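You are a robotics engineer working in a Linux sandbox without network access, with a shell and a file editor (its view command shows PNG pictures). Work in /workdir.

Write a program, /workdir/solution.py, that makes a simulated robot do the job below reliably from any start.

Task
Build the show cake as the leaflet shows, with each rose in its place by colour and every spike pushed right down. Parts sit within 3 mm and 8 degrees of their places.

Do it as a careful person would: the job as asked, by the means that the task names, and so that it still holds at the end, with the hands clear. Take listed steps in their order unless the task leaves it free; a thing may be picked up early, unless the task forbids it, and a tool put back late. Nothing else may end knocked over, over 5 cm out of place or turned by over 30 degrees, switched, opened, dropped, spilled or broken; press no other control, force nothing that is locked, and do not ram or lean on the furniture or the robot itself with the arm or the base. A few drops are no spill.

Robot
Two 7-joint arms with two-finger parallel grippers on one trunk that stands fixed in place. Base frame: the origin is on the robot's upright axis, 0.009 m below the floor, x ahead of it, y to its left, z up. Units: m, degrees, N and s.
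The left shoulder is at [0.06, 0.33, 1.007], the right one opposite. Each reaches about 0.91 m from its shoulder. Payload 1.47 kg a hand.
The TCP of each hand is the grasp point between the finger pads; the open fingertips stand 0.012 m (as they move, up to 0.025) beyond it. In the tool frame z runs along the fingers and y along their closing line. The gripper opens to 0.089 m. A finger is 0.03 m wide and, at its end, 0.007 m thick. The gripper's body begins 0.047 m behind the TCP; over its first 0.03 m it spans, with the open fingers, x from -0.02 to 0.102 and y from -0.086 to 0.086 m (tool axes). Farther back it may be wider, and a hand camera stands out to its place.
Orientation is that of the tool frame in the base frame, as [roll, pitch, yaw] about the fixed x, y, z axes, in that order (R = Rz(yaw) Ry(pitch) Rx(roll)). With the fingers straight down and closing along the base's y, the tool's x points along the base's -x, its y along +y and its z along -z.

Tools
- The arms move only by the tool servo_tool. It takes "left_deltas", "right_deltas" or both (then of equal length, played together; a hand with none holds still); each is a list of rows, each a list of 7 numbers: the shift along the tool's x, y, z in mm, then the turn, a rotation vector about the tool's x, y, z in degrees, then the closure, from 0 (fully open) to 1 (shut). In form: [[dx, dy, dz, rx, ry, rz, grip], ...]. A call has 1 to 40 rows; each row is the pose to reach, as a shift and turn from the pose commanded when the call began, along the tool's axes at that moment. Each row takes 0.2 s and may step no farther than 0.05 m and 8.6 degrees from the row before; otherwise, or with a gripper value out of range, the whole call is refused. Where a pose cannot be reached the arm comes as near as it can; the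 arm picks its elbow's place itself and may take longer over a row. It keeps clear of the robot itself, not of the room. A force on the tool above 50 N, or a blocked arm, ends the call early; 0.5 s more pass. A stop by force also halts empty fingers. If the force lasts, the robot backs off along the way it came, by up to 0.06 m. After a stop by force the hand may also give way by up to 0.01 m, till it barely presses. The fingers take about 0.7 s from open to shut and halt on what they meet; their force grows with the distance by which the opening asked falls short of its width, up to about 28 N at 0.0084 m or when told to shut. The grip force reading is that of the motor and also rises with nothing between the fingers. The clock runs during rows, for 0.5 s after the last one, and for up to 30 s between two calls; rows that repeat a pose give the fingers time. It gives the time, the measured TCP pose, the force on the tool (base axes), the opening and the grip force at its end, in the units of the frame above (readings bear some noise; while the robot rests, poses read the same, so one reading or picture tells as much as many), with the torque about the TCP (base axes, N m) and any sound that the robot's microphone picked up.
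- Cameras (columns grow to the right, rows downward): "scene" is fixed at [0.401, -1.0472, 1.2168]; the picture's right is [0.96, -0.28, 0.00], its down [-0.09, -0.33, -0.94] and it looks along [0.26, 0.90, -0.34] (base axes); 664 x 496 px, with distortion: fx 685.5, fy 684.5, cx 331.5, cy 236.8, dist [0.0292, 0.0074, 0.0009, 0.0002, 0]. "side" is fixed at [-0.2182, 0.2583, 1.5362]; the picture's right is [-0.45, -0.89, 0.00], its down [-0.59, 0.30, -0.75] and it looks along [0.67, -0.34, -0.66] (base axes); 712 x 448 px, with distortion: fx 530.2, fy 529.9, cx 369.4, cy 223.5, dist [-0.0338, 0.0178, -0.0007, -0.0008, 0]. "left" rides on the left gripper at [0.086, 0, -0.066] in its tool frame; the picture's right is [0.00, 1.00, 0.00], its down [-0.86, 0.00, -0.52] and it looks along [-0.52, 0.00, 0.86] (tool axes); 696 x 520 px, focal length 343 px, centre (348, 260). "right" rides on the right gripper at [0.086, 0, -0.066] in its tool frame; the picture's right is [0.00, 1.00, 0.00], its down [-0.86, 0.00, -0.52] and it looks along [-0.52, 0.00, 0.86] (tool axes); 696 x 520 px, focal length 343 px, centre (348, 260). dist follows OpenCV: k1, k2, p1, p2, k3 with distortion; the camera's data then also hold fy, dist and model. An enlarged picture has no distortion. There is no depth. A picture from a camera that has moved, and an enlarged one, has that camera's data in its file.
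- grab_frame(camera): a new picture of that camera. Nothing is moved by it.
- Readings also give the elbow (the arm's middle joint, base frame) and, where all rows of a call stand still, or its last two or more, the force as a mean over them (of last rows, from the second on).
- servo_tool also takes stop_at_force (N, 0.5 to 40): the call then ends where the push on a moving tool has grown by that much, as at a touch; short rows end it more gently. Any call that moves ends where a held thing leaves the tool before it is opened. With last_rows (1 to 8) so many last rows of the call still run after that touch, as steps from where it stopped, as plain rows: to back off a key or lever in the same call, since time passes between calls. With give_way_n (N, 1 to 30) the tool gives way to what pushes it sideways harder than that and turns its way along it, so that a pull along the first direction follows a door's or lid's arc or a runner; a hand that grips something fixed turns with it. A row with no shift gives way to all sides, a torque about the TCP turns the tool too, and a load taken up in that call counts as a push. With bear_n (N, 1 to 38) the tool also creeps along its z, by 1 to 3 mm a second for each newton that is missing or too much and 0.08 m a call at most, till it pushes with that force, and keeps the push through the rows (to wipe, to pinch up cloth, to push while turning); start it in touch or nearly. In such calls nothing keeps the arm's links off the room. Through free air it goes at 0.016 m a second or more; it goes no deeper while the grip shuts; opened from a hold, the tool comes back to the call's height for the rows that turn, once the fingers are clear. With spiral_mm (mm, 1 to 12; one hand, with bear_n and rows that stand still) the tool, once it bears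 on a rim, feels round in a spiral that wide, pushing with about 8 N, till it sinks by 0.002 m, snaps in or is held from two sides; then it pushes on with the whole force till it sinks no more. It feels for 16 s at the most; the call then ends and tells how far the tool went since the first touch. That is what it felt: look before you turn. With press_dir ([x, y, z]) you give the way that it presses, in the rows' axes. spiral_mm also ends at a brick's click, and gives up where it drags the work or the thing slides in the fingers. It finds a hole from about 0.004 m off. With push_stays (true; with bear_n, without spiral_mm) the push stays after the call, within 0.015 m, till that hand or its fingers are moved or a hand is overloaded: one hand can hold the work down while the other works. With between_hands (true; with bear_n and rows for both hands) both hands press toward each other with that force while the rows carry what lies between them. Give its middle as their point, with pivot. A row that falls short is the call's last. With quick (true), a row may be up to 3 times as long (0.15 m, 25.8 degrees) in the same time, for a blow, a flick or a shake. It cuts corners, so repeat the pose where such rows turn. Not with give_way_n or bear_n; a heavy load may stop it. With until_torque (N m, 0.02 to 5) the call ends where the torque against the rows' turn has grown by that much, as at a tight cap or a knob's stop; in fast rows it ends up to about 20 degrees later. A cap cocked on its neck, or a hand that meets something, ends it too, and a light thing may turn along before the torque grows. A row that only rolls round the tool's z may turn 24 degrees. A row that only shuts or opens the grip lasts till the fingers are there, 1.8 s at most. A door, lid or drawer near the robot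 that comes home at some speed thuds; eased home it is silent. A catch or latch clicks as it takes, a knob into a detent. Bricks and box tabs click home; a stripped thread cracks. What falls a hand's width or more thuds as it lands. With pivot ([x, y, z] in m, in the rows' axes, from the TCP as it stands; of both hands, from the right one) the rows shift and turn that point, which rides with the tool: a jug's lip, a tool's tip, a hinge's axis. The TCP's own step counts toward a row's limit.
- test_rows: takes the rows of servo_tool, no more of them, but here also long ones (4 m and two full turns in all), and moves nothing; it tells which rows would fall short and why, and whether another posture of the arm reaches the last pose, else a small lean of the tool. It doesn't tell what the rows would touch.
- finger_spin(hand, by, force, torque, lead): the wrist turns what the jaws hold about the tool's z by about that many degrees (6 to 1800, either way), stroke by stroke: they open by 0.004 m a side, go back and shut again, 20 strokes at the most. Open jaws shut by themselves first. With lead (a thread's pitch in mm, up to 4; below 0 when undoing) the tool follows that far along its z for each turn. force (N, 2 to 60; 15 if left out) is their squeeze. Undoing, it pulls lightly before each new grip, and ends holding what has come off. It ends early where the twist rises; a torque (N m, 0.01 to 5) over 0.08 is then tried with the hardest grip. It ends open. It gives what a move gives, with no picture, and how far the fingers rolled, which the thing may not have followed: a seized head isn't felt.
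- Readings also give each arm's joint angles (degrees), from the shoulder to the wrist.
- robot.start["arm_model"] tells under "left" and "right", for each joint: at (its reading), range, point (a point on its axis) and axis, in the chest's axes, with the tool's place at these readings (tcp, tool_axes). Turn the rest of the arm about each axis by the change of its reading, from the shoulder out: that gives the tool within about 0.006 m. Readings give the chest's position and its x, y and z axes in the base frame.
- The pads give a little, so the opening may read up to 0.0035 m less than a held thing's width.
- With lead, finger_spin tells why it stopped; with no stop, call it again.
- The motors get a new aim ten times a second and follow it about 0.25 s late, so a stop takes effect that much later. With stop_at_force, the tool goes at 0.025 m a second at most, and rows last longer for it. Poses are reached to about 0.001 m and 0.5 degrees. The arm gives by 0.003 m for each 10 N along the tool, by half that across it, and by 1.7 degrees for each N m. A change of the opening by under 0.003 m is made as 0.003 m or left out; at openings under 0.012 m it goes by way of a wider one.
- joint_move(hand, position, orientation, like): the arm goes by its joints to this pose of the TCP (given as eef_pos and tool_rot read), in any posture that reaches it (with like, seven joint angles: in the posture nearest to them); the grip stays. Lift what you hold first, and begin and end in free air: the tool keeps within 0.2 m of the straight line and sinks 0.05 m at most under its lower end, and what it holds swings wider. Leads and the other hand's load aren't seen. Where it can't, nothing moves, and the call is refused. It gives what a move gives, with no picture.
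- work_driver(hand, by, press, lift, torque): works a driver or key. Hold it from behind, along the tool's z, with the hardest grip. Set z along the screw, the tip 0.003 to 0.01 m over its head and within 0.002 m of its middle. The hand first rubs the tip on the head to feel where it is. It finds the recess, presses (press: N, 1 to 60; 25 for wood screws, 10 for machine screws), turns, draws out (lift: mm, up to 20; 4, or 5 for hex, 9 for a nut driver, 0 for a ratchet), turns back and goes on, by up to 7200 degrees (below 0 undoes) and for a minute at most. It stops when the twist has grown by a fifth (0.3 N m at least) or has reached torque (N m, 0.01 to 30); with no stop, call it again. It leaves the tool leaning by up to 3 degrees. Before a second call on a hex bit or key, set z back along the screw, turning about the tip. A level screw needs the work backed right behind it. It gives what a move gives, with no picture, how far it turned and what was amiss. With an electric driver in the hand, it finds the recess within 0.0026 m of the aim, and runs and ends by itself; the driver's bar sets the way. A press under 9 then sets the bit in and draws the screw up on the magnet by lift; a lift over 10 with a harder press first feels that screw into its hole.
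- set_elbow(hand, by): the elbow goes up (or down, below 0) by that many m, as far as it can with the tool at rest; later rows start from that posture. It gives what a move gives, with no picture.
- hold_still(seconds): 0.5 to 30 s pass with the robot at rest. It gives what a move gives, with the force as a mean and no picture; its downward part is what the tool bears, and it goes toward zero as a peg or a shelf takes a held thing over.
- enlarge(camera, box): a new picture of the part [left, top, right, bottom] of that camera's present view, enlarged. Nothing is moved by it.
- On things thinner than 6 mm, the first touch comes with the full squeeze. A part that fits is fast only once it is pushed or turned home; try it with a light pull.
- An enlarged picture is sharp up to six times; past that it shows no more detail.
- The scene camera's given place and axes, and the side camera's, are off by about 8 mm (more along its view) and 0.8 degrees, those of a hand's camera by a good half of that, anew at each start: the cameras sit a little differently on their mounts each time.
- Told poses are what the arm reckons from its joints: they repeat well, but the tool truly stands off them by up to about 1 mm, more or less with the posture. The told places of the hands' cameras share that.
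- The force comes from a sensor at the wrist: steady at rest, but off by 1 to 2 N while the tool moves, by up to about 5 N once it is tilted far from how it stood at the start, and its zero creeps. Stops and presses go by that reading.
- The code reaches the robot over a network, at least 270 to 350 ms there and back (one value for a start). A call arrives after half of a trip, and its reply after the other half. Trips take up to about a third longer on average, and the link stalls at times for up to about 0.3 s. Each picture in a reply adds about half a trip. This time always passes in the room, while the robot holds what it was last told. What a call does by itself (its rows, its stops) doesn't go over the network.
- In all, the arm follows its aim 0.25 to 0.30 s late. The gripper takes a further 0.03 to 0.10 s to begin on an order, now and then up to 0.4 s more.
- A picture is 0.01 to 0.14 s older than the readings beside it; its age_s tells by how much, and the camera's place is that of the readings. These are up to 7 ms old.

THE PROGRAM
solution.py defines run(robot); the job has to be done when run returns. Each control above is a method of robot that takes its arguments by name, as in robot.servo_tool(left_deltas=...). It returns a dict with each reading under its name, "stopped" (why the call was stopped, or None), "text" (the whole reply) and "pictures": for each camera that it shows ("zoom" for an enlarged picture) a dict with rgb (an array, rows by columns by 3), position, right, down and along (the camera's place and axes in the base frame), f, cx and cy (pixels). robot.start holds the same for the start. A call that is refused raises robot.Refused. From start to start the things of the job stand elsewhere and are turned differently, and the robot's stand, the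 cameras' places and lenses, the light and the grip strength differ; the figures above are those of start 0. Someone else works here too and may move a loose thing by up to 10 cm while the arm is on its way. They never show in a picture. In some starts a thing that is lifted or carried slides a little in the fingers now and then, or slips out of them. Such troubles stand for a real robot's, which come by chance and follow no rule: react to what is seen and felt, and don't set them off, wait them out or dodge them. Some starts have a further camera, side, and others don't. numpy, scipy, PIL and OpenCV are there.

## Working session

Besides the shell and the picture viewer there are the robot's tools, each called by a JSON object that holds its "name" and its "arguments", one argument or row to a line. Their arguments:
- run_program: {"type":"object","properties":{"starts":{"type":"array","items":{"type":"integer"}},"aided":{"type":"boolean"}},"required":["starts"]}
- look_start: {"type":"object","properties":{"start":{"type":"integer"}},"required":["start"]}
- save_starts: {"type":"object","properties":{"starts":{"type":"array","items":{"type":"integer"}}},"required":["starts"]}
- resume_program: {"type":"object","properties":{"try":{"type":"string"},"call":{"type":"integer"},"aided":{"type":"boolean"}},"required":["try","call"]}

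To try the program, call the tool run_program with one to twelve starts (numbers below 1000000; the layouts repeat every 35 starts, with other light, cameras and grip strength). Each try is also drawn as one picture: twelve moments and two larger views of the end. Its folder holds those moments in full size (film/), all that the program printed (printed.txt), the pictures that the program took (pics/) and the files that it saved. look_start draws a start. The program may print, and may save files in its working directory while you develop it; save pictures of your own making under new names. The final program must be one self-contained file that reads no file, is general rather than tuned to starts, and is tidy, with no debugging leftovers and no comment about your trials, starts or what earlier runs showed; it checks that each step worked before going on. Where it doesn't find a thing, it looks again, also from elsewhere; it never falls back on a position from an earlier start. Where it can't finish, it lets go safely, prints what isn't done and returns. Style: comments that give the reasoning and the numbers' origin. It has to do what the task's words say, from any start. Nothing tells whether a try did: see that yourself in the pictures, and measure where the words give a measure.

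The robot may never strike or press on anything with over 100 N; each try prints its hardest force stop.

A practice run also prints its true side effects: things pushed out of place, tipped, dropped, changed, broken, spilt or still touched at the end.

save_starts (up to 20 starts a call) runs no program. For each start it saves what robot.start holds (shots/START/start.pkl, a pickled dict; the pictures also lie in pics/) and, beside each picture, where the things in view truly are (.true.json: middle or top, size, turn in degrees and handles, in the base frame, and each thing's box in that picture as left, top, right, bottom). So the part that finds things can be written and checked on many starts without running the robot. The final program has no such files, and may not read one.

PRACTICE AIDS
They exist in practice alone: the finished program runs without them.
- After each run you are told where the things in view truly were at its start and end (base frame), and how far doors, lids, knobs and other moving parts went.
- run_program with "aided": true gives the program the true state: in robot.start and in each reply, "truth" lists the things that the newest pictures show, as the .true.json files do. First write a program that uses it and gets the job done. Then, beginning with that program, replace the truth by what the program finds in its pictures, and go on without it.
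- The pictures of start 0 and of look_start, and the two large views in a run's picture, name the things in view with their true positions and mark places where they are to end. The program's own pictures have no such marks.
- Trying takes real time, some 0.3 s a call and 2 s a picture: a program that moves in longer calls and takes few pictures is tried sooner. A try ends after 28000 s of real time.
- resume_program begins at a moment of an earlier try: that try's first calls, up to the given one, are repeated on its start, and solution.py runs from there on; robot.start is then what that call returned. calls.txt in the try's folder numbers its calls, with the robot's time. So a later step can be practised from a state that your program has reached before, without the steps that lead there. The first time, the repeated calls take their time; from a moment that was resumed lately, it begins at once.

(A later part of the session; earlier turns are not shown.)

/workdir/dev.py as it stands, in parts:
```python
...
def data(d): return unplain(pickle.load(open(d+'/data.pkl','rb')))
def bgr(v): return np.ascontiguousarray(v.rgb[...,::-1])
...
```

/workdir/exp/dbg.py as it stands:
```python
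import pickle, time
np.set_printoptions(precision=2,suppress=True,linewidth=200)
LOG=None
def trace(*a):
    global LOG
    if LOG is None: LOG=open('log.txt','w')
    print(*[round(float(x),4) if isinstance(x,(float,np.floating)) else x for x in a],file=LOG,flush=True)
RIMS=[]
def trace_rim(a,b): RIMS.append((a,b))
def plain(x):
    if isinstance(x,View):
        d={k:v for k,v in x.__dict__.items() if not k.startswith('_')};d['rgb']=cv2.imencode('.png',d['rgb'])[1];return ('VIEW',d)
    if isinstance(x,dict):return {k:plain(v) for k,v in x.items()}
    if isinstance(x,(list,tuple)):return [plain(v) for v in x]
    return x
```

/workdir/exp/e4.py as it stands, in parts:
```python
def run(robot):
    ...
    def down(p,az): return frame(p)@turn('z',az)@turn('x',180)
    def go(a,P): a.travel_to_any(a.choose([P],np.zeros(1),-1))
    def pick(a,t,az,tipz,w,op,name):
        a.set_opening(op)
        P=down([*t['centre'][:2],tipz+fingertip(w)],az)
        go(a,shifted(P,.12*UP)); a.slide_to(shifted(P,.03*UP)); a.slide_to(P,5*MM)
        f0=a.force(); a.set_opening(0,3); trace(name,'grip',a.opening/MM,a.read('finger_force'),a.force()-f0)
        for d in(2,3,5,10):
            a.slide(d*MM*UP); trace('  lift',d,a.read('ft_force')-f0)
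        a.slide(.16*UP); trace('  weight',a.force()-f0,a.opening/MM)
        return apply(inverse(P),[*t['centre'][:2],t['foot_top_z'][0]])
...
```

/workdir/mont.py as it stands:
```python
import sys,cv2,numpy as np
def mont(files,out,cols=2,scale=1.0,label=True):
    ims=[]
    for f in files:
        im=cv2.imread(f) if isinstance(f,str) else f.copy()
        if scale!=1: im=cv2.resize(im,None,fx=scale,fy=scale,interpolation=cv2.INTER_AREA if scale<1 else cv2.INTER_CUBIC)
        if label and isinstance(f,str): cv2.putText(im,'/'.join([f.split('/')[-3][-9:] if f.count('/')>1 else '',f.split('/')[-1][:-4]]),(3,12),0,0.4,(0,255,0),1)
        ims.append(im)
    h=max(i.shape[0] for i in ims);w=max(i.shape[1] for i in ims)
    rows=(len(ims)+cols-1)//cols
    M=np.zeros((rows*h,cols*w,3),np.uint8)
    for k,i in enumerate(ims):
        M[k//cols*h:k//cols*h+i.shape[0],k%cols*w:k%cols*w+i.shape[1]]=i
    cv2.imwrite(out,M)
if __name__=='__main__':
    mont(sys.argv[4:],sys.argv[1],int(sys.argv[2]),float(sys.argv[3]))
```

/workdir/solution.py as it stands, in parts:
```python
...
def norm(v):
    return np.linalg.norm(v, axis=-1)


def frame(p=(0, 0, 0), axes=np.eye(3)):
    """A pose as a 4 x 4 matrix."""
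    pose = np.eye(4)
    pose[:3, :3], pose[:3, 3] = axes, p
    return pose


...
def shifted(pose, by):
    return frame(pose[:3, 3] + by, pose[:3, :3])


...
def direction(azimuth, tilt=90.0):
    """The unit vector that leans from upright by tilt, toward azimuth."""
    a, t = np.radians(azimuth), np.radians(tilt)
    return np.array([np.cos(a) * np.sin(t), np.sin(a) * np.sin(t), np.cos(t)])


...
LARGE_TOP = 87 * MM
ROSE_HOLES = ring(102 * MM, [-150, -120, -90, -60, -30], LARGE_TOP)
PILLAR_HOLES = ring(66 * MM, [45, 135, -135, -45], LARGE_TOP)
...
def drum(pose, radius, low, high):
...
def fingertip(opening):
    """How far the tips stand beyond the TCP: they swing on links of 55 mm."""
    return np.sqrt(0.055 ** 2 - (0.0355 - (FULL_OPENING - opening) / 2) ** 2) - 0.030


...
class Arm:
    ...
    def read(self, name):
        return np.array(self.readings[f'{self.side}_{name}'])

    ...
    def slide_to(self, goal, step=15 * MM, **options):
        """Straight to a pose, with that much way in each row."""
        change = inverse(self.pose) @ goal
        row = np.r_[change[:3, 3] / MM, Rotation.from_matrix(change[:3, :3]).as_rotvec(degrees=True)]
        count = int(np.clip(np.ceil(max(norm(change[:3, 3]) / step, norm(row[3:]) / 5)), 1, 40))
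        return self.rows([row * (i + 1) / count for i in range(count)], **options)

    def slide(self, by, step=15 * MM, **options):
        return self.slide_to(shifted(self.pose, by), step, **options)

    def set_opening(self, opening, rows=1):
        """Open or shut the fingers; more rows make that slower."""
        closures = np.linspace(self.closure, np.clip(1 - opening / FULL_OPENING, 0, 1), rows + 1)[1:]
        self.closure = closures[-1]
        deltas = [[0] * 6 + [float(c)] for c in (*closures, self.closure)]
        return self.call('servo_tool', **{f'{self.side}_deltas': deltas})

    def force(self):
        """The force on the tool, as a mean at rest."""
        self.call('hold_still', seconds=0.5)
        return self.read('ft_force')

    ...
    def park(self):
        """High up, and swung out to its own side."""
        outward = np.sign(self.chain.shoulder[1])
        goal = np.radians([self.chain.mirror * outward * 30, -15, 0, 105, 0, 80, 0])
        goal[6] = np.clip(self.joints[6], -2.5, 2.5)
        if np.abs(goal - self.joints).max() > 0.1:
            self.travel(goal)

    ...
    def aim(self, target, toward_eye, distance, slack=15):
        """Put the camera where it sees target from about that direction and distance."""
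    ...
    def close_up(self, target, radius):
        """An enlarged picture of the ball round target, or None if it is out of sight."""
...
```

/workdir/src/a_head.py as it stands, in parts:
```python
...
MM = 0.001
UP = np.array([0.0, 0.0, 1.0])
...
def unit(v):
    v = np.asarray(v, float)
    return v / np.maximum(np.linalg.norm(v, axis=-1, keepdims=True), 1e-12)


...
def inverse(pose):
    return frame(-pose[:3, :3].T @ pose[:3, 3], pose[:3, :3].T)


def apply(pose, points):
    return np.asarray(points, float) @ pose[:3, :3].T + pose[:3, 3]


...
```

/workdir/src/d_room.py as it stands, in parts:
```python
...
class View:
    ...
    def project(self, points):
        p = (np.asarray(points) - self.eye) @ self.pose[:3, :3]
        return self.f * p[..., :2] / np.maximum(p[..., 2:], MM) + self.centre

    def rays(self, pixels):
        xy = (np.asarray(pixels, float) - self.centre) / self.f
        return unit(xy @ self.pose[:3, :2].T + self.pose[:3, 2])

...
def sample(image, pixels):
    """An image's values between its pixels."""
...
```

```bash
cd /workdir; d=$(ls -d runs/* | tail -1); grep -v ^travel $d/log.txt | cut -c1-330 | tr -s ' '
```

```text
calibration 1.0159 0.2922 [ 1.36 1.73 1.13 -0.14 0.13 0.02 442.54 -31.48 725.89 -92.47] [ -2.67 -0.33 -0.9 0.03 -0.09 -0.06 443.59 -31.33 725.84 -92.6 ]
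rose grip 29.9 27.8 [0. 0. 0.3]
 lift 2 [-0.1 -0.1 -0.1]
 lift 3 [ 0. -0.2 -0.2]
 lift 5 [ 0. -0.1 -0.3]
 lift 10 [-0.2 -0.1 -0.3]
 weight [-0.2 0. -0.3] 29.7
rose off [3, 0] pos [ 3.78 -0.59 -0.71] [ 0. -0.1 0.6] stopped in row 4 (right hand): the force on the tool changed by as much as was asked; the commanded pose now lies on the row's line, as far along as the tool got None
rose off [2, 0] pos [1.53 0.39 2.49] [-0.3 0.1 -0.2] stopped in row 5 (right hand): the force on the tool changed by as much as was asked; the commanded pose now lies on the row's line, as far along as the tool got None
rose off [0, 2] pos [-0.3 1.67 19.49] [0.3 0.4 0.8] stopped in row 14 (right hand): the force on the tool changed by as much as was asked; the commanded pose now lies on the row's line, as far along as the tool got None
rose off [-2, 0] pos [-2.39 -0.03 -0.71] [-0.1 -0.2 0.5] stopped in row 3 (right hand): the force on the tool changed by as much as was asked; the commanded pose now lies on the row's line, as far along as the tool got None
rose off [0, -1.5] pos [ 0.03 -2.21 -0.71] [-0.1 -0.1 0. ] stopped in row 4 (right hand): the force on the tool changed by as much as was asked; the commanded pose now lies on the row's line, as far along as the tool got None
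rose off [0, 0] pos [-0.1 -0.06 0.79] [-0.3 -0.3 0.5] stopped in row 4 (right hand): the force on the tool changed by as much as was asked; the commanded pose now lies on the row's line, as far along as the tool got None
 [0.02 0.34 1.29] [-2.6 -0.2 1.9] 29.3 []
 [0.04 0.69 1.99] [-2.9 -2.8 3.9] 29.3 []
 [-0.14 -0.03 5.09] [-2.6 -1. 1. ] 29.3 []
 [0.16 0.09 6.39] [-0.9 0. 0.1] 29.3 []
 [-0.15 0.11 7.99] [-1.1 -0.5 -0.2] 29.3 []
 [-0.07 0.08 8.79] [-0.5 0. 0.3] 29.3 []
 [-0.02 0.07 11.19] [-2. -0.8 0.1] 29.3 []
 [-0.05 -0.15 11.79] [-1.5 -0.3 0.7] 29.3 []
 [-0.15 -0.06 13.99] [-0.4 0. 0.2] 29.3 []
 [-0.29 0.15 15.39] [-2.1 -1. 0.6] 29.3 []
 [ 0.03 -0.1 16.29] [-1.1 -0.1 0.5] 29.3 []
 [ 0.08 -0.02 18.89] [-2.7 -1.2 0.6] 29.3 []
 [-0.19 -0.11 19.79] [-1. -0.6 1.1] 29.3 []
 [-0.19 -0.19 19.79] [-2. -1.3 4.8] 29.3 []
 [-0.19 -0.19 19.79] [-3. -2.2 7.1] 29.3 []
 [-0.19 -0.19 19.79] [-4.1 -3.7 11.3] 29.3 []
 [-0.19 -0.19 19.79] [-5.1 -4.9 14. ] 29.3 []
 [-0.41 -1.01 19.79] [-6.9 -5.3 18.4] 29.3 []
 [-0.47 -1.59 19.99] [-6.9 -4.4 19.2] 29.3 []
 [-0.51 -1.73 19.99] [-8.2 -5.7 22.3] 29.3 []
 [-0.81 -2.63 20.89] [-7.9 -5.4 23.6] 29.3 []
 [-0.81 -2.63 21.09] [-7.3 -5.6 25.1] 29.3 []
 [-0.44 -3.7 21.99] [-3.4 -5.4 25.8] 29.3 []
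 [-0.38 -4.51 22.29] [-4.2 -6.1 27.7] 29.3 []
 [-0.48 -5.63 22.29] [-4.7 -5.8 33.3] 28.8 []
 truth [('pink rose', [0.356, -0.076, 0.815], 0, [0.794, 0.836])] [351.6 -79.02 814.22]
pillar grip 22.0 27.1 [ 0.3 1.6 -6.7]
 lift 2 [ 0.2 1.7 -6.8]
 lift 3 [ 0.5 1.4 -6.7]
 lift 5 [ 0.5 1.4 -6.4]
 lift 10 [ 0.4 1.3 -6.4]
 weight [ 0.4 1.2 -6.5] 21.6
pillar off [4, 0] pos [ 4.06 -0.53 27.58] [-0.1 0.7 0.8] stopped in row 17 (left hand): the force on the tool changed by as much as was asked; the commanded pose now lies on the row's line, as far along as the tool got None
pillar off [3, 0] pos [ 3.13 0.18 27.69] [ 0.3 -0.1 1.3] stopped in row 19 (left hand): the force on the tool changed by as much as was asked; the commanded pose now lies on the row's line, as far along as the tool got None
pillar off [0, 2] pos [ 0.78 1.84 20.68] [ 1.3 0.2 -0.4] stopped in row 14 (left hand): the force on the tool changed by as much as was asked; the commanded pose now lies on the row's line, as far along as the tool got None
pillar off [-2, 0] pos [-1.3 0.81 19.48] [ 1.8 -1.5 -1.7] stopped in row 14 (left hand): the force on the tool changed by as much as was asked; the commanded pose now lies on the row's line, as far along as the tool got None
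pillar off [0, 0] pos [ 0.4 0.1 22.89] [0.5 0.2 0. ] stopped in row 16 (left hand): the force on the tool changed by as much as was asked; the commanded pose now lies on the row's line, as far along as the tool got None
 [ 0.6 0.3 23.09] [0.4 0.3 0.8] 21.6 []
 [ 0.72 0.32 23.19] [ 1.3 -0.2 3. ] 21.6 []
 [ 0.7 0.36 23.79] [-0.2 1. 4.2] 21.6 []
 [ 0.86 0.42 24.09] [0.4 0.9 5.8] 21.6 []
 [ 1.06 0.12 24.99] [0.7 0.8 6.6] 21.6 []
 [ 1.46 -0.08 26.49] [0.7 0.8 6. ] 21.6 []
 [ 1.46 0.02 27.59] [0.2 1.2 7.6] 21.6 []
 [ 1.56 0.12 27.59] [-0.3 1.5 9.1] 21.6 []
 [ 2.98 0.12 27.58] [ 0.2 2. 11.4] 21.6 []
 [ 3.55 0.32 27.68] [-0.2 3.2 13. ] 21.6 []
 [ 3.81 0.32 27.68] [-0.6 3.7 15.7] 21.6 []
 [ 4.47 0.48 27.78] [-0.3 4.2 16.7] 21.6 []
 [ 5.13 0.98 27.78] [-1.4 5. 19.4] 21.6 []
 [ 5.2 1.1 27.77] [-1.3 4.2 20.4] 21.6 []
 [ 6.16 1.27 27.87] [-1.4 4.5 23. ] 21.6 []
 [ 6.42 1.63 27.87] [-1.1 4.8 24. ] 21.6 []
 [ 6.58 2.19 28.06] [-2.2 5.8 26.7] 21.6 []
 [ 6.88 2.43 28.96] [-2.2 6. 26.6] 21.6 []
 [ 6.98 2.23 30.36] [-2.2 6. 26.6] 21.1 []
 [ 7.28 2.59 31.96] [-1. 5.5 26.7] 21.1 []
 [ 6.98 2.69 32.86] [-0.9 5.3 26.6] 21.1 []
 [ 7.09 2.95 34.86] [-1.3 5.6 26.8] 21.1 []
 [ 7.09 3.15 36.06] [-1.2 5.8 26.6] 21.1 []
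 [ 6.72 3.35 38.86] [-0.3 3.7 24.6] 21.1 []
 [ 7.22 2.33 39.87] [-1.8 6.3 26.9] 22.0 []
 [ 7.68 2.22 40.56] [-1.4 6.2 27.3] 22.9 []
 [ 6.56 1.13 45.67] [-1.1 6.1 23.3] 22.4 []
 [ 6.56 1.13 45.67] [-1.8 7. 24.8] 22.4 []
 [ 6.66 1.33 45.77] [-2.8 7.6 27.7] 22.4 []
 [ 6.96 1.86 45.97] [-2.8 7.2 28.8] 22.0 []
 [ 7.59 1.82 46.66] [-2.4 7.3 29.8] 22.0 []
 [ 8.15 2.01 47.66] [-2.1 7.4 29.5] 22.0 []
 [ 4.73 1.17 61.88] [ 2. 1.2 13. ] 15.6 []
 [ 4.64 1.33 61.88] [ 1.2 1.7 14.8] 15.6 []
 [ 4.64 1.33 61.88] [ 0.4 2.7 17.9] 15.6 []
 [ 4.8 1.33 61.88] [-1. 4. 19.7] 15.6 []
 [ 4.8 1.43 61.88] [-1.7 4.8 22.5] 15.6 []
 [ 4.9 1.43 61.88] [-3.3 6. 24.5] 15.6 []
 [ 5. 1.9 61.87] [-3.8 6.7 27.3] 15.6 []
 [ 5.1 1.9 62.07] [-4.7 7.4 28.7] 15.6 []
 truth [('cake pillar', [0.492, -0.082, 0.837], 0, [0.788, 0.886])] [488.8 -80.84 814.22]
pillar grip 22.0 27.1 [ 0.4 -0.2 -0.2]
 lift 2 [ 0.2 0. -0.1]
 lift 3 [ 0.2 0. -0.1]
 lift 5 [0.4 0. 0. ]
 lift 10 [ 0.1 0. -0.5]
 weight [ 0. 0.1 -0.2] 22.0
pillar off [0, 0] pos [ 8.13 3.67 21.85] [ 2.2 -0.1 20.4] None None
 truth [] [493.1 13.88 814.22]
pillar grip 22.0 27.7 [ 0.3 -0.1 0. ]
 lift 2 [ 0.1 0.1 -0.5]
 lift 3 [ 0.3 0. -0.2]
 lift 5 [ 0. -0.1 0. ]
 lift 10 [0.2 0. 0.1]
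 weight [ 0.1 0. -0.3] 22.0
pillar off [0, 0] pos [ 8.6 5.48 20.16] [ 1.2 0.4 24.5] None None
 truth [] [398.38 18.18 814.22]
pillar grip 22.0 27.3 [-0.1 -0.2 0.3]
 lift 2 [ 0.1 -0.5 -0.1]
 lift 3 [ 0.2 -0.1 -0.2]
 lift 5 [-0.1 -0.5 -0.1]
 lift 10 [ 0.2 -0.5 0.1]
 weight [ 0.1 -0.3 -0.3] 22.0
pillar off [0, 0] pos [ 7.61 7. 17.65] [ 1.8 0.9 27.1] None None
 truth [('cake pillar', [0.397, -0.076, 0.837], 0, [0.788, 0.886])] [394.08 -76.54 814.22]
small grip 18.5 22.1 [-0.1 -0.2 0.1]
 lift 2 [ 0.3 -0.1 -2.1]
 lift 3 [ 0.1 -0.3 -1.8]
 lift 5 [-0.2 0.2 -2.2]
 lift 10 [ 0. -0.3 -1.9]
 weight [ 0.4 -0.1 0.2] 0.0
small off [0, 0] pos [ 0.63 0.16 37.57] [-0.1 0. 0.4] None None
 [ 0.63 0.16 38.97] [-0.2 0. 0. ] 0.0 []
 [ 0.63 -0.01 40.17] [0.1 0. 0. ] 0.0 []
 [ 0.53 -0. 42.17] [-0.2 0. 0.7] 0.0 []
 [ 0.74 0.18 43.47] [ 0. -0.3 0.2] 0.0 []
 [ 0.54 0.37 45.07] [-0.3 0. -0.1] 0.0 []
 [ 0.63 0.16 46.17] [-0.2 -0.2 0.2] 0.0 []
 [ 0.83 0.25 48.47] [-0.3 0.1 0.4] 0.0 []
 [ 0.52 0.07 49.17] [-0.2 0. 0.6] 0.0 []
 [ 0.74 0.36 50.97] [-0.1 0.1 0.3] 0.0 []
 [ 0.64 0.46 52.17] [-0.1 0. 0. ] 0.0 []
 [ 0.53 0.1 54.27] [-0.1 -0.1 0.1] 0.0 []
 [ 0.44 0.37 55.17] [0.3 0.1 0.1] 0.0 []
 [ 0.54 0.29 57.37] [0. 0. 0.3] 0.0 []
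 [ 0.54 0.37 58.47] [0.1 0. 0.4] 0.0 []
 [ 0.52 0.07 60.07] [-0.2 -0.7 0.1] 0.0 []
 [ 0.6 -0.34 61.27] [ 0.1 -0.3 0.1] 0.0 []
 [ 0.72 -0.04 62.47] [ 0.1 -0.2 0.4] 0.0 []
 [ 0.71 -0.24 64.17] [0.2 0. 0.4] 0.0 []
 [ 0.81 -0.42 66.37] [0. 0.1 0.1] 0.0 []
 [ 0.72 -0.04 67.37] [ 0. -0.1 0. ] 0.0 []
 [ 1.02 0.04 68.87] [0.2 0. 0.1] 0.0 []
 [ 0.71 -0.14 70.07] [0.3 0. 0.2] 0.0 []
 [ 0.72 -0.04 72.37] [ 0.5 -0.1 0.4] 0.0 []
 [ 0.81 -0.15 73.17] [ 0. -0.1 0.4] 0.0 []
 [ 0.41 -0.3 75.27] [ 0.3 -0.2 0.4] 0.0 []
 [ 0.61 -0.31 76.27] [ 0.2 -0.5 0.2] 0.0 []
 [ 0.41 -0.3 78.37] [ 0.3 -0.3 0.4] 0.0 []
 [ 0.52 -0.2 79.17] [ 0.1 -0.5 0.5] 0.0 []
 [ 0.61 -0.31 81.47] [-0.1 -0.2 0. ] 0.0 []
 [ 0.62 0.06 82.07] [ 0. -0.1 0. ] 0.0 []
 [ 0.52 0.07 84.27] [-0.1 -0.2 0.3] 0.0 []
 [ 0.42 0.07 85.17] [ 0. -0.3 0.2] 0.0 []
 [ 0.53 -0. 87.27] [ 0. -0.4 0.4] 0.0 []
 [ 0.52 0.07 88.17] [ 0. -0.3 0.5] 0.0 []
 [ 0.42 -0.2 90.27] [ 0.1 -0.3 0.8] 0.0 []
 [ 0.32 0.08 91.27] [ 0.2 -0.3 0.5] 0.0 []
 [ 0.43 0.17 93.57] [0. 0.1 0.3] 0.0 []
 [ 0.43 0.17 94.27] [ 0.1 -0.3 0.5] 0.0 []
 [ 0.64 0.36 95.67] [ 0.2 -0.4 0.4] 0.0 []
 [ 0.73 0.26 97.37] [ 0.1 -0.2 0.4] 0.0 []
 truth [('large cake tier', [0.448, -0.031, 0.771], 0, [0.726, 0.815])] [443.59 -31.33 887.37]
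heart grip 4.0 25.5 [-0.3 0. 0. ]
 lift 2 [-0.4 0.1 -0.5]
 lift 3 [ 0. -0.1 -0.6]
 lift 5 [-0.2 -0.1 -0.4]
 lift 10 [-0.2 0.2 -0.6]
 weight [ 0.1 -0.1 -0.4] 4.0
heart off [3, 0] pos [ 2.9 -0.11 5.81] [0.1 0.2 0.6] stopped in row 7 (left hand): the force on the tool changed by as much as was asked; the commanded pose now lies on the row's line, as far along as the tool got None
heart off [2, 0] pos [ 1.95 -0.97 5.81] [-0.3 0.3 0.1] stopped in row 7 (left hand): the force on the tool changed by as much as was asked; the commanded pose now lies on the row's line, as far along as the tool got None
heart off [0, 0] pos [-0.09 -0.55 6.01] [0.6 0.2 0.2] stopped in row 7 (left hand): the force on the tool changed by as much as was asked; the commanded pose now lies on the row's line, as far along as the tool got None
 [ 0.01 -0.56 6.01] [0.3 0.3 2.1] 4.0 []
 [ 0.02 -0.64 6.01] [0.1 1.1 5.1] 4.0 []
 [ 0.06 -0.77 6.01] [-1. 1.6 7.6] 4.0 []
 [ 0.06 -0.91 6.01] [-1.3 2.1 10.1] 4.0 []
 [ 0.15 -1.01 6.01] [-1.5 2.8 11.8] 4.0 []
 [ 0.39 -1.57 5.91] [-2.3 3.3 14.8] 4.0 []
 [ 0.58 -1.88 5.91] [-2.8 3.8 16.6] 4.0 []
 [ 0.78 -2.03 5.91] [-2.7 4.7 19.5] 4.0 []
 [ 0.95 -2.22 5.91] [-3.6 4.1 20.7] 4.0 []
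 [ 1.44 -2.35 6.01] [-4.1 4.5 23.6] 4.0 []
 [ 2.13 -2.58 6.31] [-4.5 4.4 24.9] 4.0 []
 [ 3.25 -2.76 6.31] [-4.3 3.7 26.8] 4.0 []
 [ 4.74 -3.08 7.11] [-4.6 3.2 27.8] 4.0 []
 [ 5.51 -3.2 7.31] [-5. 2.4 29.1] 4.0 []
 [ 6.71 -3.22 7.9 ] [-4.1 1.3 29.7] 4.0 []
 [ 7.35 -3.05 8.5 ] [-4.5 0.4 30.4] 4.0 []
 [ 8.93 -3.4 9.9 ] [-4.4 -0.9 30.7] 4.0 []
 [ 8.77 -3.66 10.79] [-4.3 -1.4 31.5] 4.0 []
 [ 9.7 -3.8 12.39] [-4.5 -2. 30.9] 4.0 []
 [ 9.85 -4.15 13.49] [-3.9 -2.2 30.9] 4.0 []
 [10.22 -4.36 14.79] [-4.1 -3.4 31.2] 4.0 []
 [10.71 -4.72 16.58] [-3.8 -3.7 30.9] 4.0 []
 [10.91 -5.01 17.58] [-2.9 -4. 30.4] 4.0 []
 [10.96 -5.12 18.58] [-2.8 -3.6 31.8] 4.0 []
 [10.81 -5.28 18.69] [-3.7 -2.5 34. ] 4.0 []
 truth [('large cake tier', [0.448, -0.031, 0.771], 0, [0.726, 0.815])] [443.59 -31.33 820. ]
candle grip 8.4 27.7 [0.1 0. 0. ]
 lift 2 [ 0.2 0. -0.2]
 lift 3 [ 0.2 0.1 -0.3]
 lift 5 [ 0.2 0.1 -0.4]
 lift 10 [ 0.1 0.2 -0.4]
 weight [ 0.1 0. -0.5] 8.4
Traceback (most recent call last):
 File "solution.py", line 775, in run
 put(R,tip,np.r_[apply(pose,[0,-.035*s,0])[:2],sm['foot_top_z'][1]-.025],lg['yaw'],'candle',.02,[[2.5,0],[1.5,0]])
 ~~~^^^^^^^^^^^^^^^^^^^^^^^^^^^^^^^^^^^^^^^^^^^^^^^^^^^^^^^^^^^^^^^^^^^^^^^^^^^^^^^^^^^^^^^^^^^^^^^^^^^^^^^^^^^^^^
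 File "solution.py", line 746, in put
 go(a,shifted(P,.05*UP))
 ~~^^^^^^^^^^^^^^^^^^^^^
 File "solution.py", line 717, in go
 def go(a,P): a.travel_to_any(a.choose([P],np.zeros(1),-1))
 ~~~~~~~~~~~~~~~^^^^^^^^^^^^^^^^^^^^^^^^^^^^^^
 File "solution.py", line 487, in travel_to_any
 raise Setback(f'the {self.side} arm finds no pose to go to')
<run_path>.Setback: the right arm finds no pose to go to
```

```bash
cd /workdir; cat > t1.py <<'E'
from dev import *
D=data('runs/006_start12')
S=D['side']
ims=[]
for i in (0,2,6,8):
    ims+=[bgr(S[i][2][0]),bgr(S[i+1][2][0]),bgr(S[i+1][2][1]),bgr(S[i][2][3])]
mont(ims,'v/a.png',4,.7)
E
python3 t1.py
```

```text
(no output)
```

View /workdir/v/a.png

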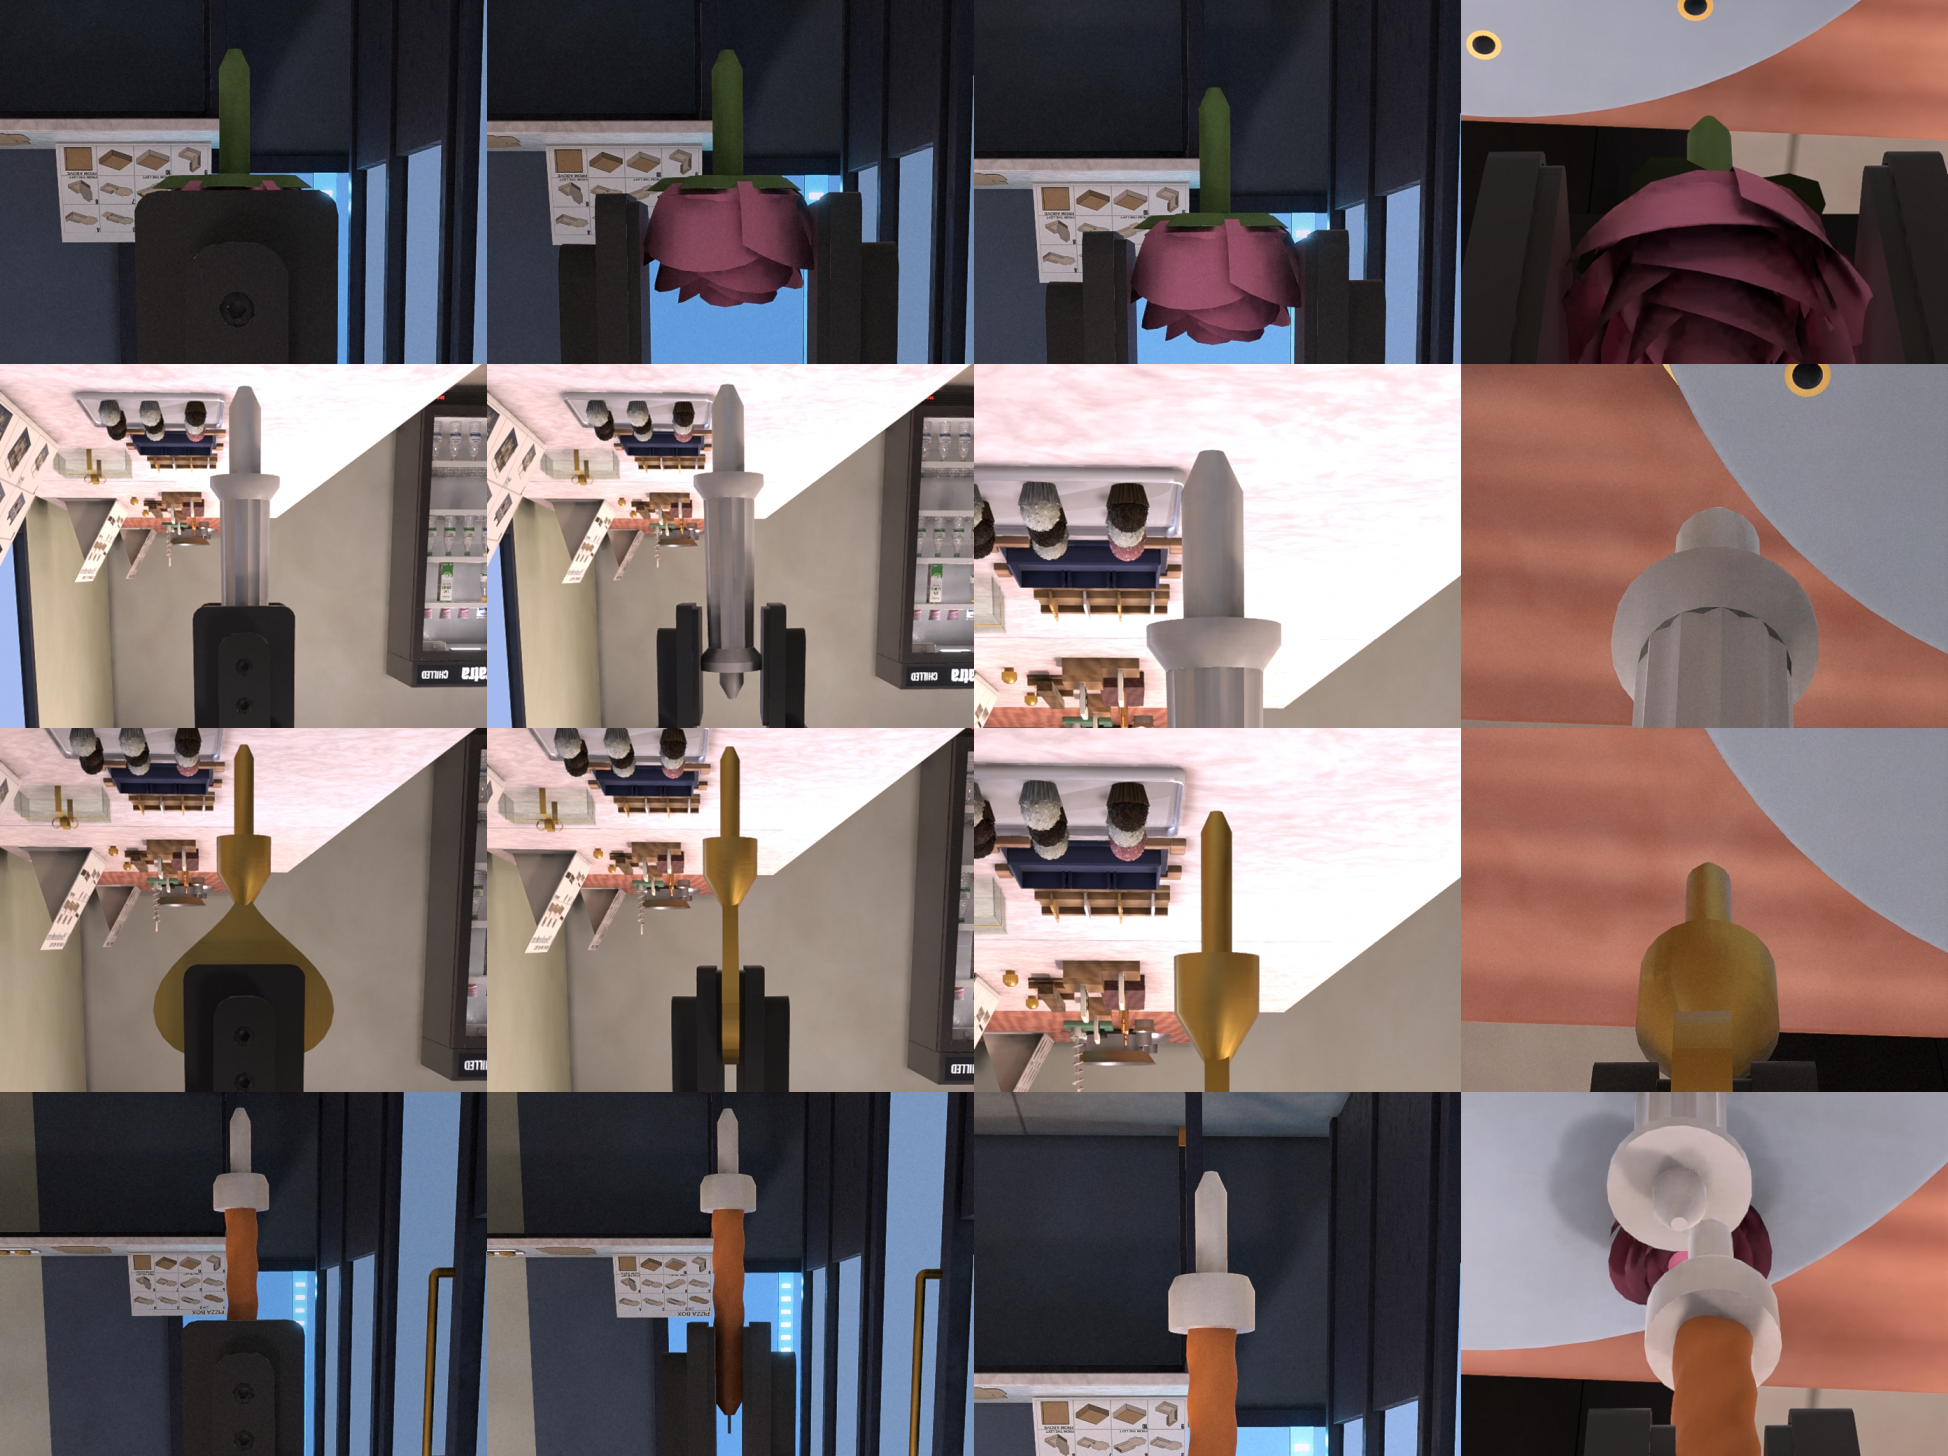

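```bash
cd /workdir; cat > t1.py <<'E'
from dev import *
D=data('runs/006_start12');s=D['s']
S=D['side']
ims=[]
for i,tip in ((1,(728-487,49)),(3,(728-487,384-364)),(6,(244,744-728)),(9,(727-487,1108-1092)),(0,(235,49))):
    name,pose,vs=S[i];v=vs[0]
    r=v.rays(np.array(tip)/.7);n=unit((v.eye-pose[:3,3])*[1,1,0]);P=v.eye+r*((pose[:3,3]-v.eye)@n)/(r@n)
    print(name,apply(inverse(pose),P)/MM)
    e=np.cross(UP,n);k=12
    W=26 if name=='heart' else 24 if name=='rose' else 14
    xs=np.arange(-W*k,W*k+1)/k;zs=np.arange(99*k,-2*k-1,-1)/k
    G=P+(xs[None,:,None]*e+zs[:,None,None]*UP)*MM*s
    im=(255*(sample(v.rgb,v.project(G))/255)**.7).astype(np.uint8)[...,::-1].copy()
    for z in range(0,100,5):
        for x in range(-25,26,5):
            if abs(x)<=W: cv2.drawMarker(im,(int((x+W)*k),int((99-z)*k)),(0,255,0) if x else (0,0,255),0,5)
        cv2.putText(im,str(z),(0,int((99-z)*k)+4),0,.4,(0,255,255))
    ims.append(im)
cv2.imwrite('v/a.png',np.hstack([np.vstack([ims[4][-606:],ims[0][-607:]])]+ims[1:4]))
E
python3 t1.py
```

```text
rose [ 0.16 -1.24 48.72]
pillar [-0.32  1.3  92.37]
heart [ 0.27 -0.   79.93]
candle [ 0.27 -1.32 77.9 ]
rose [-1.3   0.   48.62]
```

View /workdir/v/a.png

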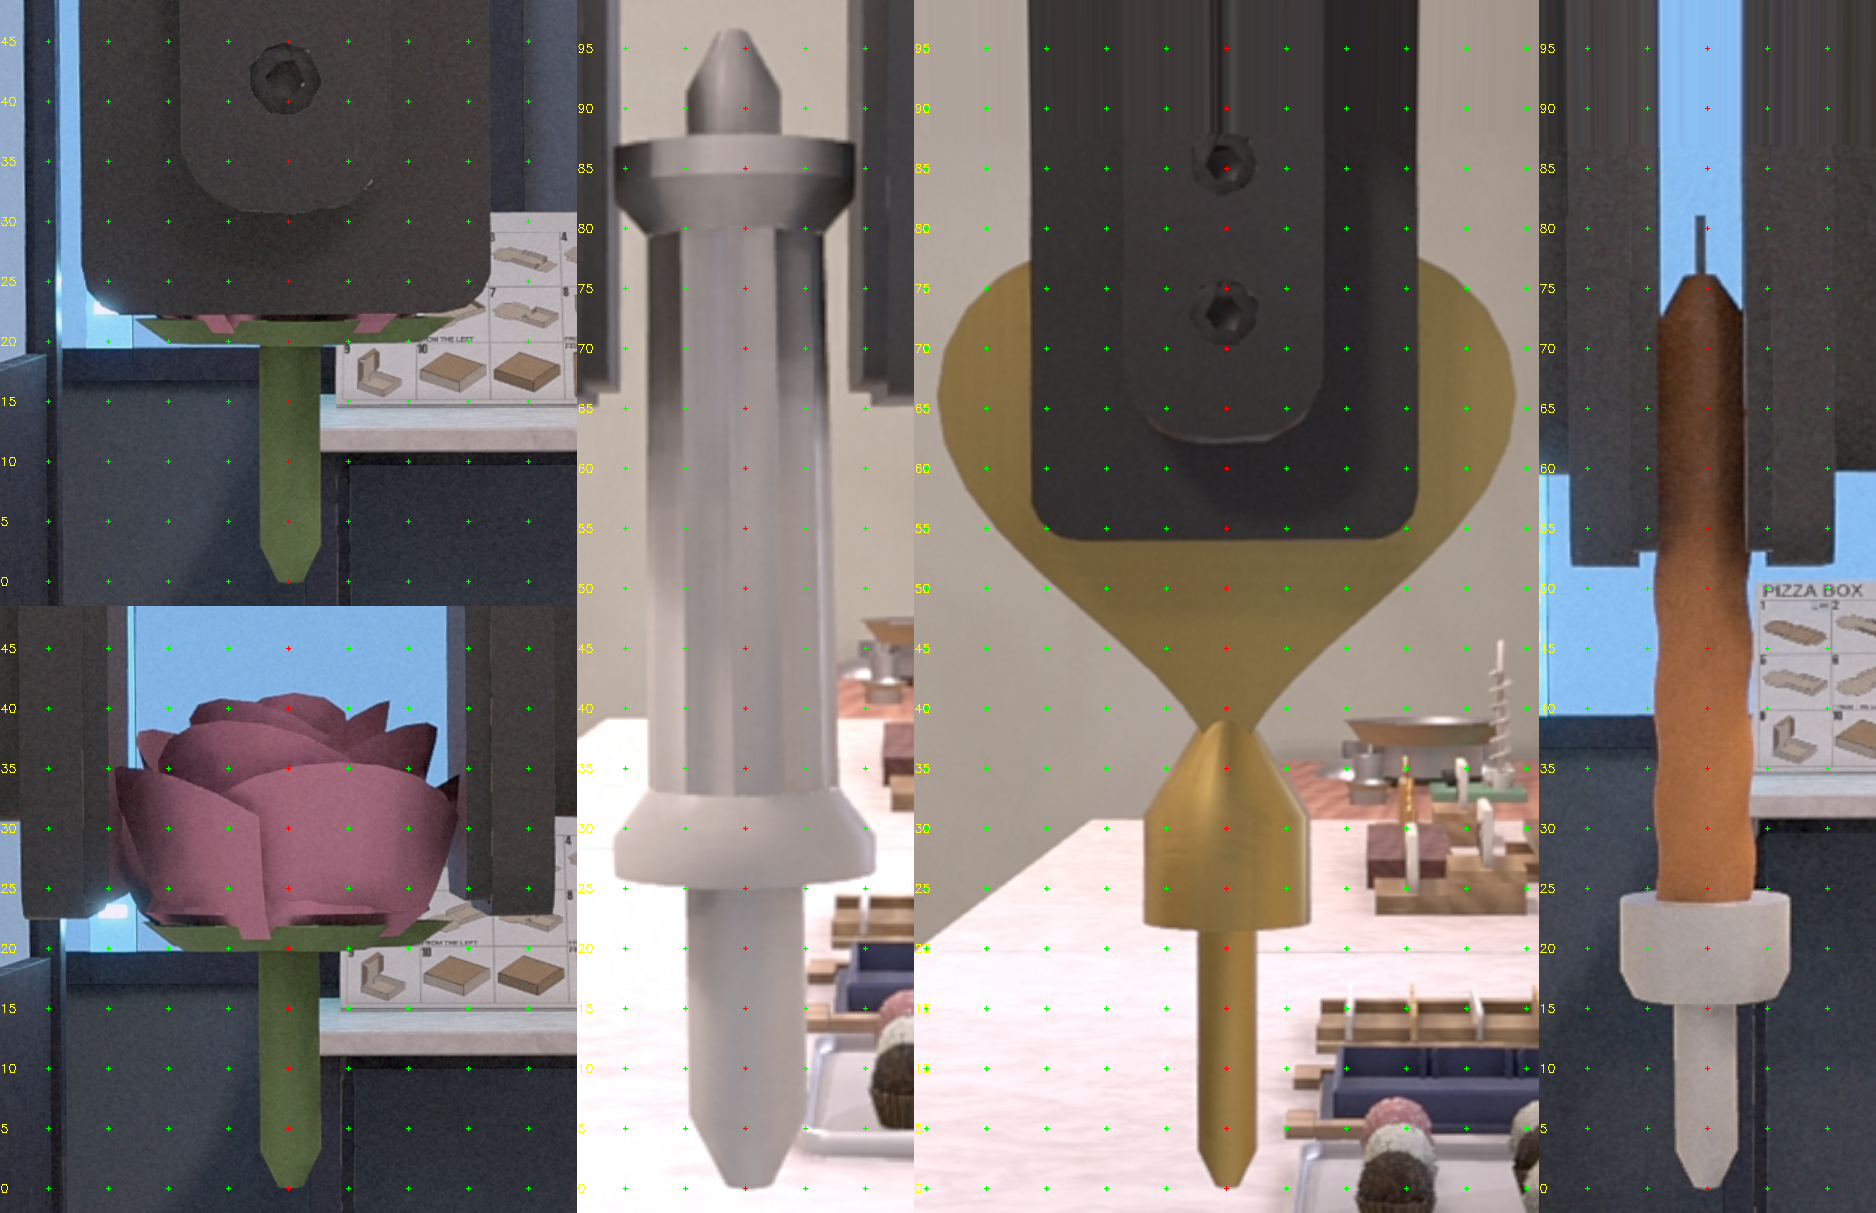

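```bash
cd /workdir
python3 - <<'E'
s=open('exp/e4.py').read()
a=s.index("    def pick(");
s=s[:a]+'''
    def tr(p,side):
        r=robot.grab_frame(camera=side)
        return [(t['name'],t['centre'],t['tilt'],t['yaw'],t['foot_top_z']) for t in r['truth'] if norm(np.array(t['centre'][:2])-p[:2])<.01 and 'large' not in t['name']]
    def pick(a,t,az,tipz,w,op,name):
        a.set_opening(op)
        P=down([*t['centre'][:2],tipz+fingertip(w)],az)
        go(a,shifted(P,.12*UP)); a.slide_to(shifted(P,.03*UP)); a.slide_to(P,5*MM)
        f0=a.force(); a.set_opening(0,3); trace(name,'grip',a.opening/MM,a.read('finger_force'),a.force()-f0)
        r=a.slide(.16*UP); trace('  weight',a.force()-f0,a.opening/MM,r['stopped'])
        return apply(inverse(P),[*t['centre'][:2],t['foot_top_z'][0]])
    def put(a,tip,hole,az,name,op,depth,off=(0,0),**k):
        P=down(hole,az)@frame(-tip)@frame(np.r_[off,0]*MM)
        go(a,shifted(P,.05*UP))
        a.slide_to(shifted(P,.012*UP));a.slide_to(shifted(P,.003*UP));f0=a.force()
        r=a.slide_to(shifted(P,-depth*MM*UP),2*MM,**(k or dict(stop_at_force=3)))
        trace(name,k,'pos',(inverse(down(hole,az))@a.pose@frame(tip))[:3,3]/MM,a.read('ft_force')-f0,(r['stopped'] or '')[:20],r['text'][:r['text'].index('time')][:300])
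        a.set_opening(op);a.slide(.07*UP)
        trace('  truth',tr(hole,a.side),hole/MM)
    try:
        L.park()
        for i,t in enumerate([t for t in T('rose') if not t['tilt']][:2]):
            tip=pick(R,t,-100,t['foot_top_z'][1]-.018,.028,.04,'rose')
            put(R,tip,apply(pose,s*ROSE_HOLES[3-i]),-60,'rose',.04,7+6*i)
        R.park()
        poseL=shifted(pose,[-.001,0,0])
        for i,t in enumerate(T('pillar')):
            tip=pick(L,t,t['yaw']+90,t['foot_top_z'][1]-.022,.022,.03,'pillar')
            put(L,tip,apply(poseL,s*PILLAR_HOLES[i]),0,'pillar',.035,[12,20,28,28][i],[(0,0),(0,0),(1,1),(0,0)][i],**[{},{},dict(give_way_n=1.5,stop_at_force=6),dict(stop_at_force=6)][i])
            obst.append(drum(frame(apply(pose,s*PILLAR_HOLES[i])),.012,0,.075))
        t=T('small')[0]
        tip=pick(L,t,t['yaw'],t['foot_top_z'][1]-.02,.018,.04,'small')
        put(L,tip,apply(poseL,s*np.array([0,0,LARGE_TOP+.070])),lg['yaw']+90,'small',.04,11)
        obst.append(drum(pose,.08,0,.245))
        sm=[t for t in robot.grab_frame(camera='left')['truth'] if 'small' in t['name']][0]
        t=T('heart')[0]
        tip=pick(L,t,t['yaw'],t['foot_top_z'][1]-.025,.005,.03,'heart');L.slide(.1*UP)
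        put(L,tip,np.r_[poseL[:2,3],sm['foot_top_z'][1]],lg['yaw'],'heart',.03,9)
        obst.append(drum(pose,.02,0,.28));L.park()
        t=T('candle')[0]
        tip=pick(R,t,t['yaw']+90,t['foot_top_z'][1]-.025,.008,.025,'candle');R.slide(.1*UP)
        put(R,tip,np.r_[apply(pose,[0,-.035*s,0])[:2],sm['foot_top_z'][1]-.025],lg['yaw'],'candle',.016,7)
    except Exception as e:
        import traceback;trace(traceback.format_exc()[-300:])
    c=apply(pose,[0,0,.19]);R.aim(c,direction(-100,80),.3,5);D['side']=[R.close_up(c,.11),R.close_up(c,.06)]
    R.aim(c,direction(-100,35),.3,5);D['side']+=[R.close_up(c,.09)];D['pose']=pose
    pickle.dump(plain(D),open('data.pkl','wb'))
'''
open('exp/e5.py','w').write(s)
E
cat src/[a-f]_*.py exp/dbg.py exp/e5.py > solution.py
```

```text
(no output)
```

{"name": "run_program", "arguments": {
  "starts": [47],
  "aided": true
}}

```text
start 47: the program ran to its end; ended at 364 s after 201 calls; force stops 0; side effects: none; picture: runs/007_start47/film.png
truly, at the start (base frame, m): large cake tier middle [0.443, -0.032, 0.771], turned -93.0 degrees; cake pillar middle [0.572, 0.315, 0.782], turned -101.0 degrees; cake pillar middle [0.562, 0.265, 0.782], turned -101.0 degrees; cake pillar middle [0.553, 0.215, 0.782], turned -101.0 degrees; cake pillar middle [0.543, 0.165, 0.782], turned -101.0 degrees; pink rose middle [0.34, -0.321, 0.76], turned -96.0 degrees; red rose middle [0.347, -0.26, 0.76], turned -26.0 degrees; yellow rose middle [0.334, -0.381, 0.76], turned 44.0 degrees; red rose middle [0.394, -0.357, 0.76], turned 114.0 degrees; pink rose middle [0.58, -0.323, 0.737], turned 13.0 degrees; small cake tier middle [0.4, 0.227, 0.773], turned -7.0 degrees; cake candle middle [0.462, -0.257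, 0.784], turned -96.0 degrees; cake candle middle [0.457, -0.307, 0.784], turned -96.0 degrees; cake candle middle [0.451, -0.358, 0.784], turned -96.0 degrees; cake candle middle [0.446, -0.409, 0.784], turned -96.0 degrees; heart topper middle [0.582, 0.365, 0.777], turned -101.0 degrees
truly, at the end (base frame, m): large cake tier middle [0.443, -0.032, 0.771], turned -93.0 degrees; cake pillar middle [0.488, -0.082, 0.837], turned -90.0 degrees; cake pillar middle [0.493, 0.013, 0.837], turned -89.0 degrees; cake pillar middle [0.398, 0.018, 0.837], turned -90.0 degrees; cake pillar middle [0.393, -0.077, 0.837], turned -88.0 degrees; pink rose middle [0.351, -0.079, 0.815], turned -54.0 degrees; red rose middle [0.339, -0.027, 0.815], turned 15.0 degrees; yellow rose middle [0.334, -0.381, 0.76], turned 44.0 degrees; red rose middle [0.394, -0.357, 0.76], turned 114.0 degrees; pink rose middle [0.58, -0.323, 0.737], turned 13.0 degrees; small cake tier middle [0.442, -0.032, 0.923], turned -3.0 degrees; cake candle middle [0.404, -0.03, 0.978], turned 176.0 degrees; cake candle middle [0.457, -0.307, 0.784], turned -96.0 degrees; cake candle middle [0.451, -0.358, 0.784], turned -96.0 degrees; cake candle middle [0.446, -0.409, 0.784], turned -96.0 degrees; heart topper middle [0.442, -0.032, 0.987], turned -95.0 degrees
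```

```bash
cd /workdir; d=$(ls -d runs/* | tail -1); grep -v ^travel $d/log.txt | cut -c1-400 | tr -s ' '
```

```text
calibration 1.0149 0.3807 [ 2.14 0.04 6.51 -0.45 -0.34 0.22 443.79 -32.19 725.26 -92.98] [ -0.25 -3.08 0.43 -0.44 -0.07 0.18 442.92 -32.19 726.63 -92.87]
rose grip 30.0 26.9 [0. 0.1 0.1]
 weight [ 0.1 -0.1 -0.5] 30.0 None
rose {} pos [-0.13 0.14 7.31] [0.1 0. 0. ] 
 truth [('pink rose', [0.35, -0.079, 0.815], 0, -54.0, [0.794, 0.836])] [350.78 -79.39 814.93]
rose grip 29.0 27.4 [ 0. 0.1 -0.1]
 weight [-0.1 -0.1 -0.1] 29.0 None
rose {} pos [-0.35 -0.25 13.11] [-2.7 -0.5 1. ] 
 truth [('red rose', [0.339, -0.027, 0.815], 0, 15.0, [0.794, 0.836])] [339.52 -27. 814.93]
pillar grip 22.1 27.6 [ 0.1 0.1 -0.4]
 weight [ 0.1 0.4 -0.6] 22.1 None
pillar {} pos [-0.33 -0.26 12.3 ] [ 0.4 -0.1 0.4] 
 truth [('cake pillar', [0.488, -0.082, 0.837], 0, -90.0, [0.788, 0.886])] [486.85 -81.86 814.93]
pillar grip 22.1 27.5 [0.1 0.1 0.1]
 weight [-0.2 0. -0.4] 22.1 None
pillar {} pos [ 0.28 -0.3 20.6 ] [ 0.1 -0.2 0. ] 
 truth [('cake pillar', [0.492, 0.013, 0.837], 0, -89.0, [0.788, 0.886])] [491.6 12.75 814.93]
pillar grip 22.1 26.8 [0.2 0.1 0. ]
 weight [ 0.4 -0.3 -0.3] 22.1 None
pillar {'give_way_n': 1.5, 'stop_at_force': 6} pos [ 1.29 0.44 26.5 ] [-0.3 2.1 4.4] 
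 truth [('cake pillar', [0.398, 0.018, 0.837], 0, -90.0, [0.788, 0.886])] [396.98 17.49 814.93]
pillar grip 22.1 27.2 [0.1 0. 0.1]
 weight [-0.2 0.1 0.1] 22.1 None
pillar {'stop_at_force': 6} pos [-0.09 0.58 27.1 ] [0. 0.3 1.6] 
 truth [('cake pillar', [0.393, -0.077, 0.837], 0, -89.0, [0.788, 0.886])] [392.24 -77.12 814.93]
small grip 18.5 26.9 [-0.1 -0.3 0.1]
 weight [ 0.1 -0.3 -2.3] 18.5 None
small {} pos [0.67 0.74 7.88] [ 0.2 -0.3 0.8] stopped in row 7 (le 
 truth [('small cake tier', [0.443, -0.032, 0.923], 0, -3.0, [0.876, 0.97])] [441.92 -32.19 885.98]
heart grip 4.0 25.7 [0. 0.1 0.1]
 weight [-0.1 0.2 -0.2] 4.0 None
heart {} pos [ 0.29 -0.36 9.81] [ 0. -0.4 -0.2] 
 truth [('small cake tier', [0.442, -0.032, 0.923], 0, -3.0, [0.876, 0.97]), ('heart topper', [0.442, -0.032, 0.987], 0, -95.0, [0.947, 1.026])] [441.92 -32.19 970. ]
candle grip 8.3 28.0 [-0.1 0. 0. ]
 weight [ 0. 0.2 -0.5] 8.3 None
candle {} pos [-0.35 -0.29 1.97] [0.1 0.1 0.3] stopped in row 5 (ri 
 truth [('cake candle', [0.404, -0.03, 0.978], 2, 176.0, [0.938, 1.019])] [407.44 -30.41 945. ]
```

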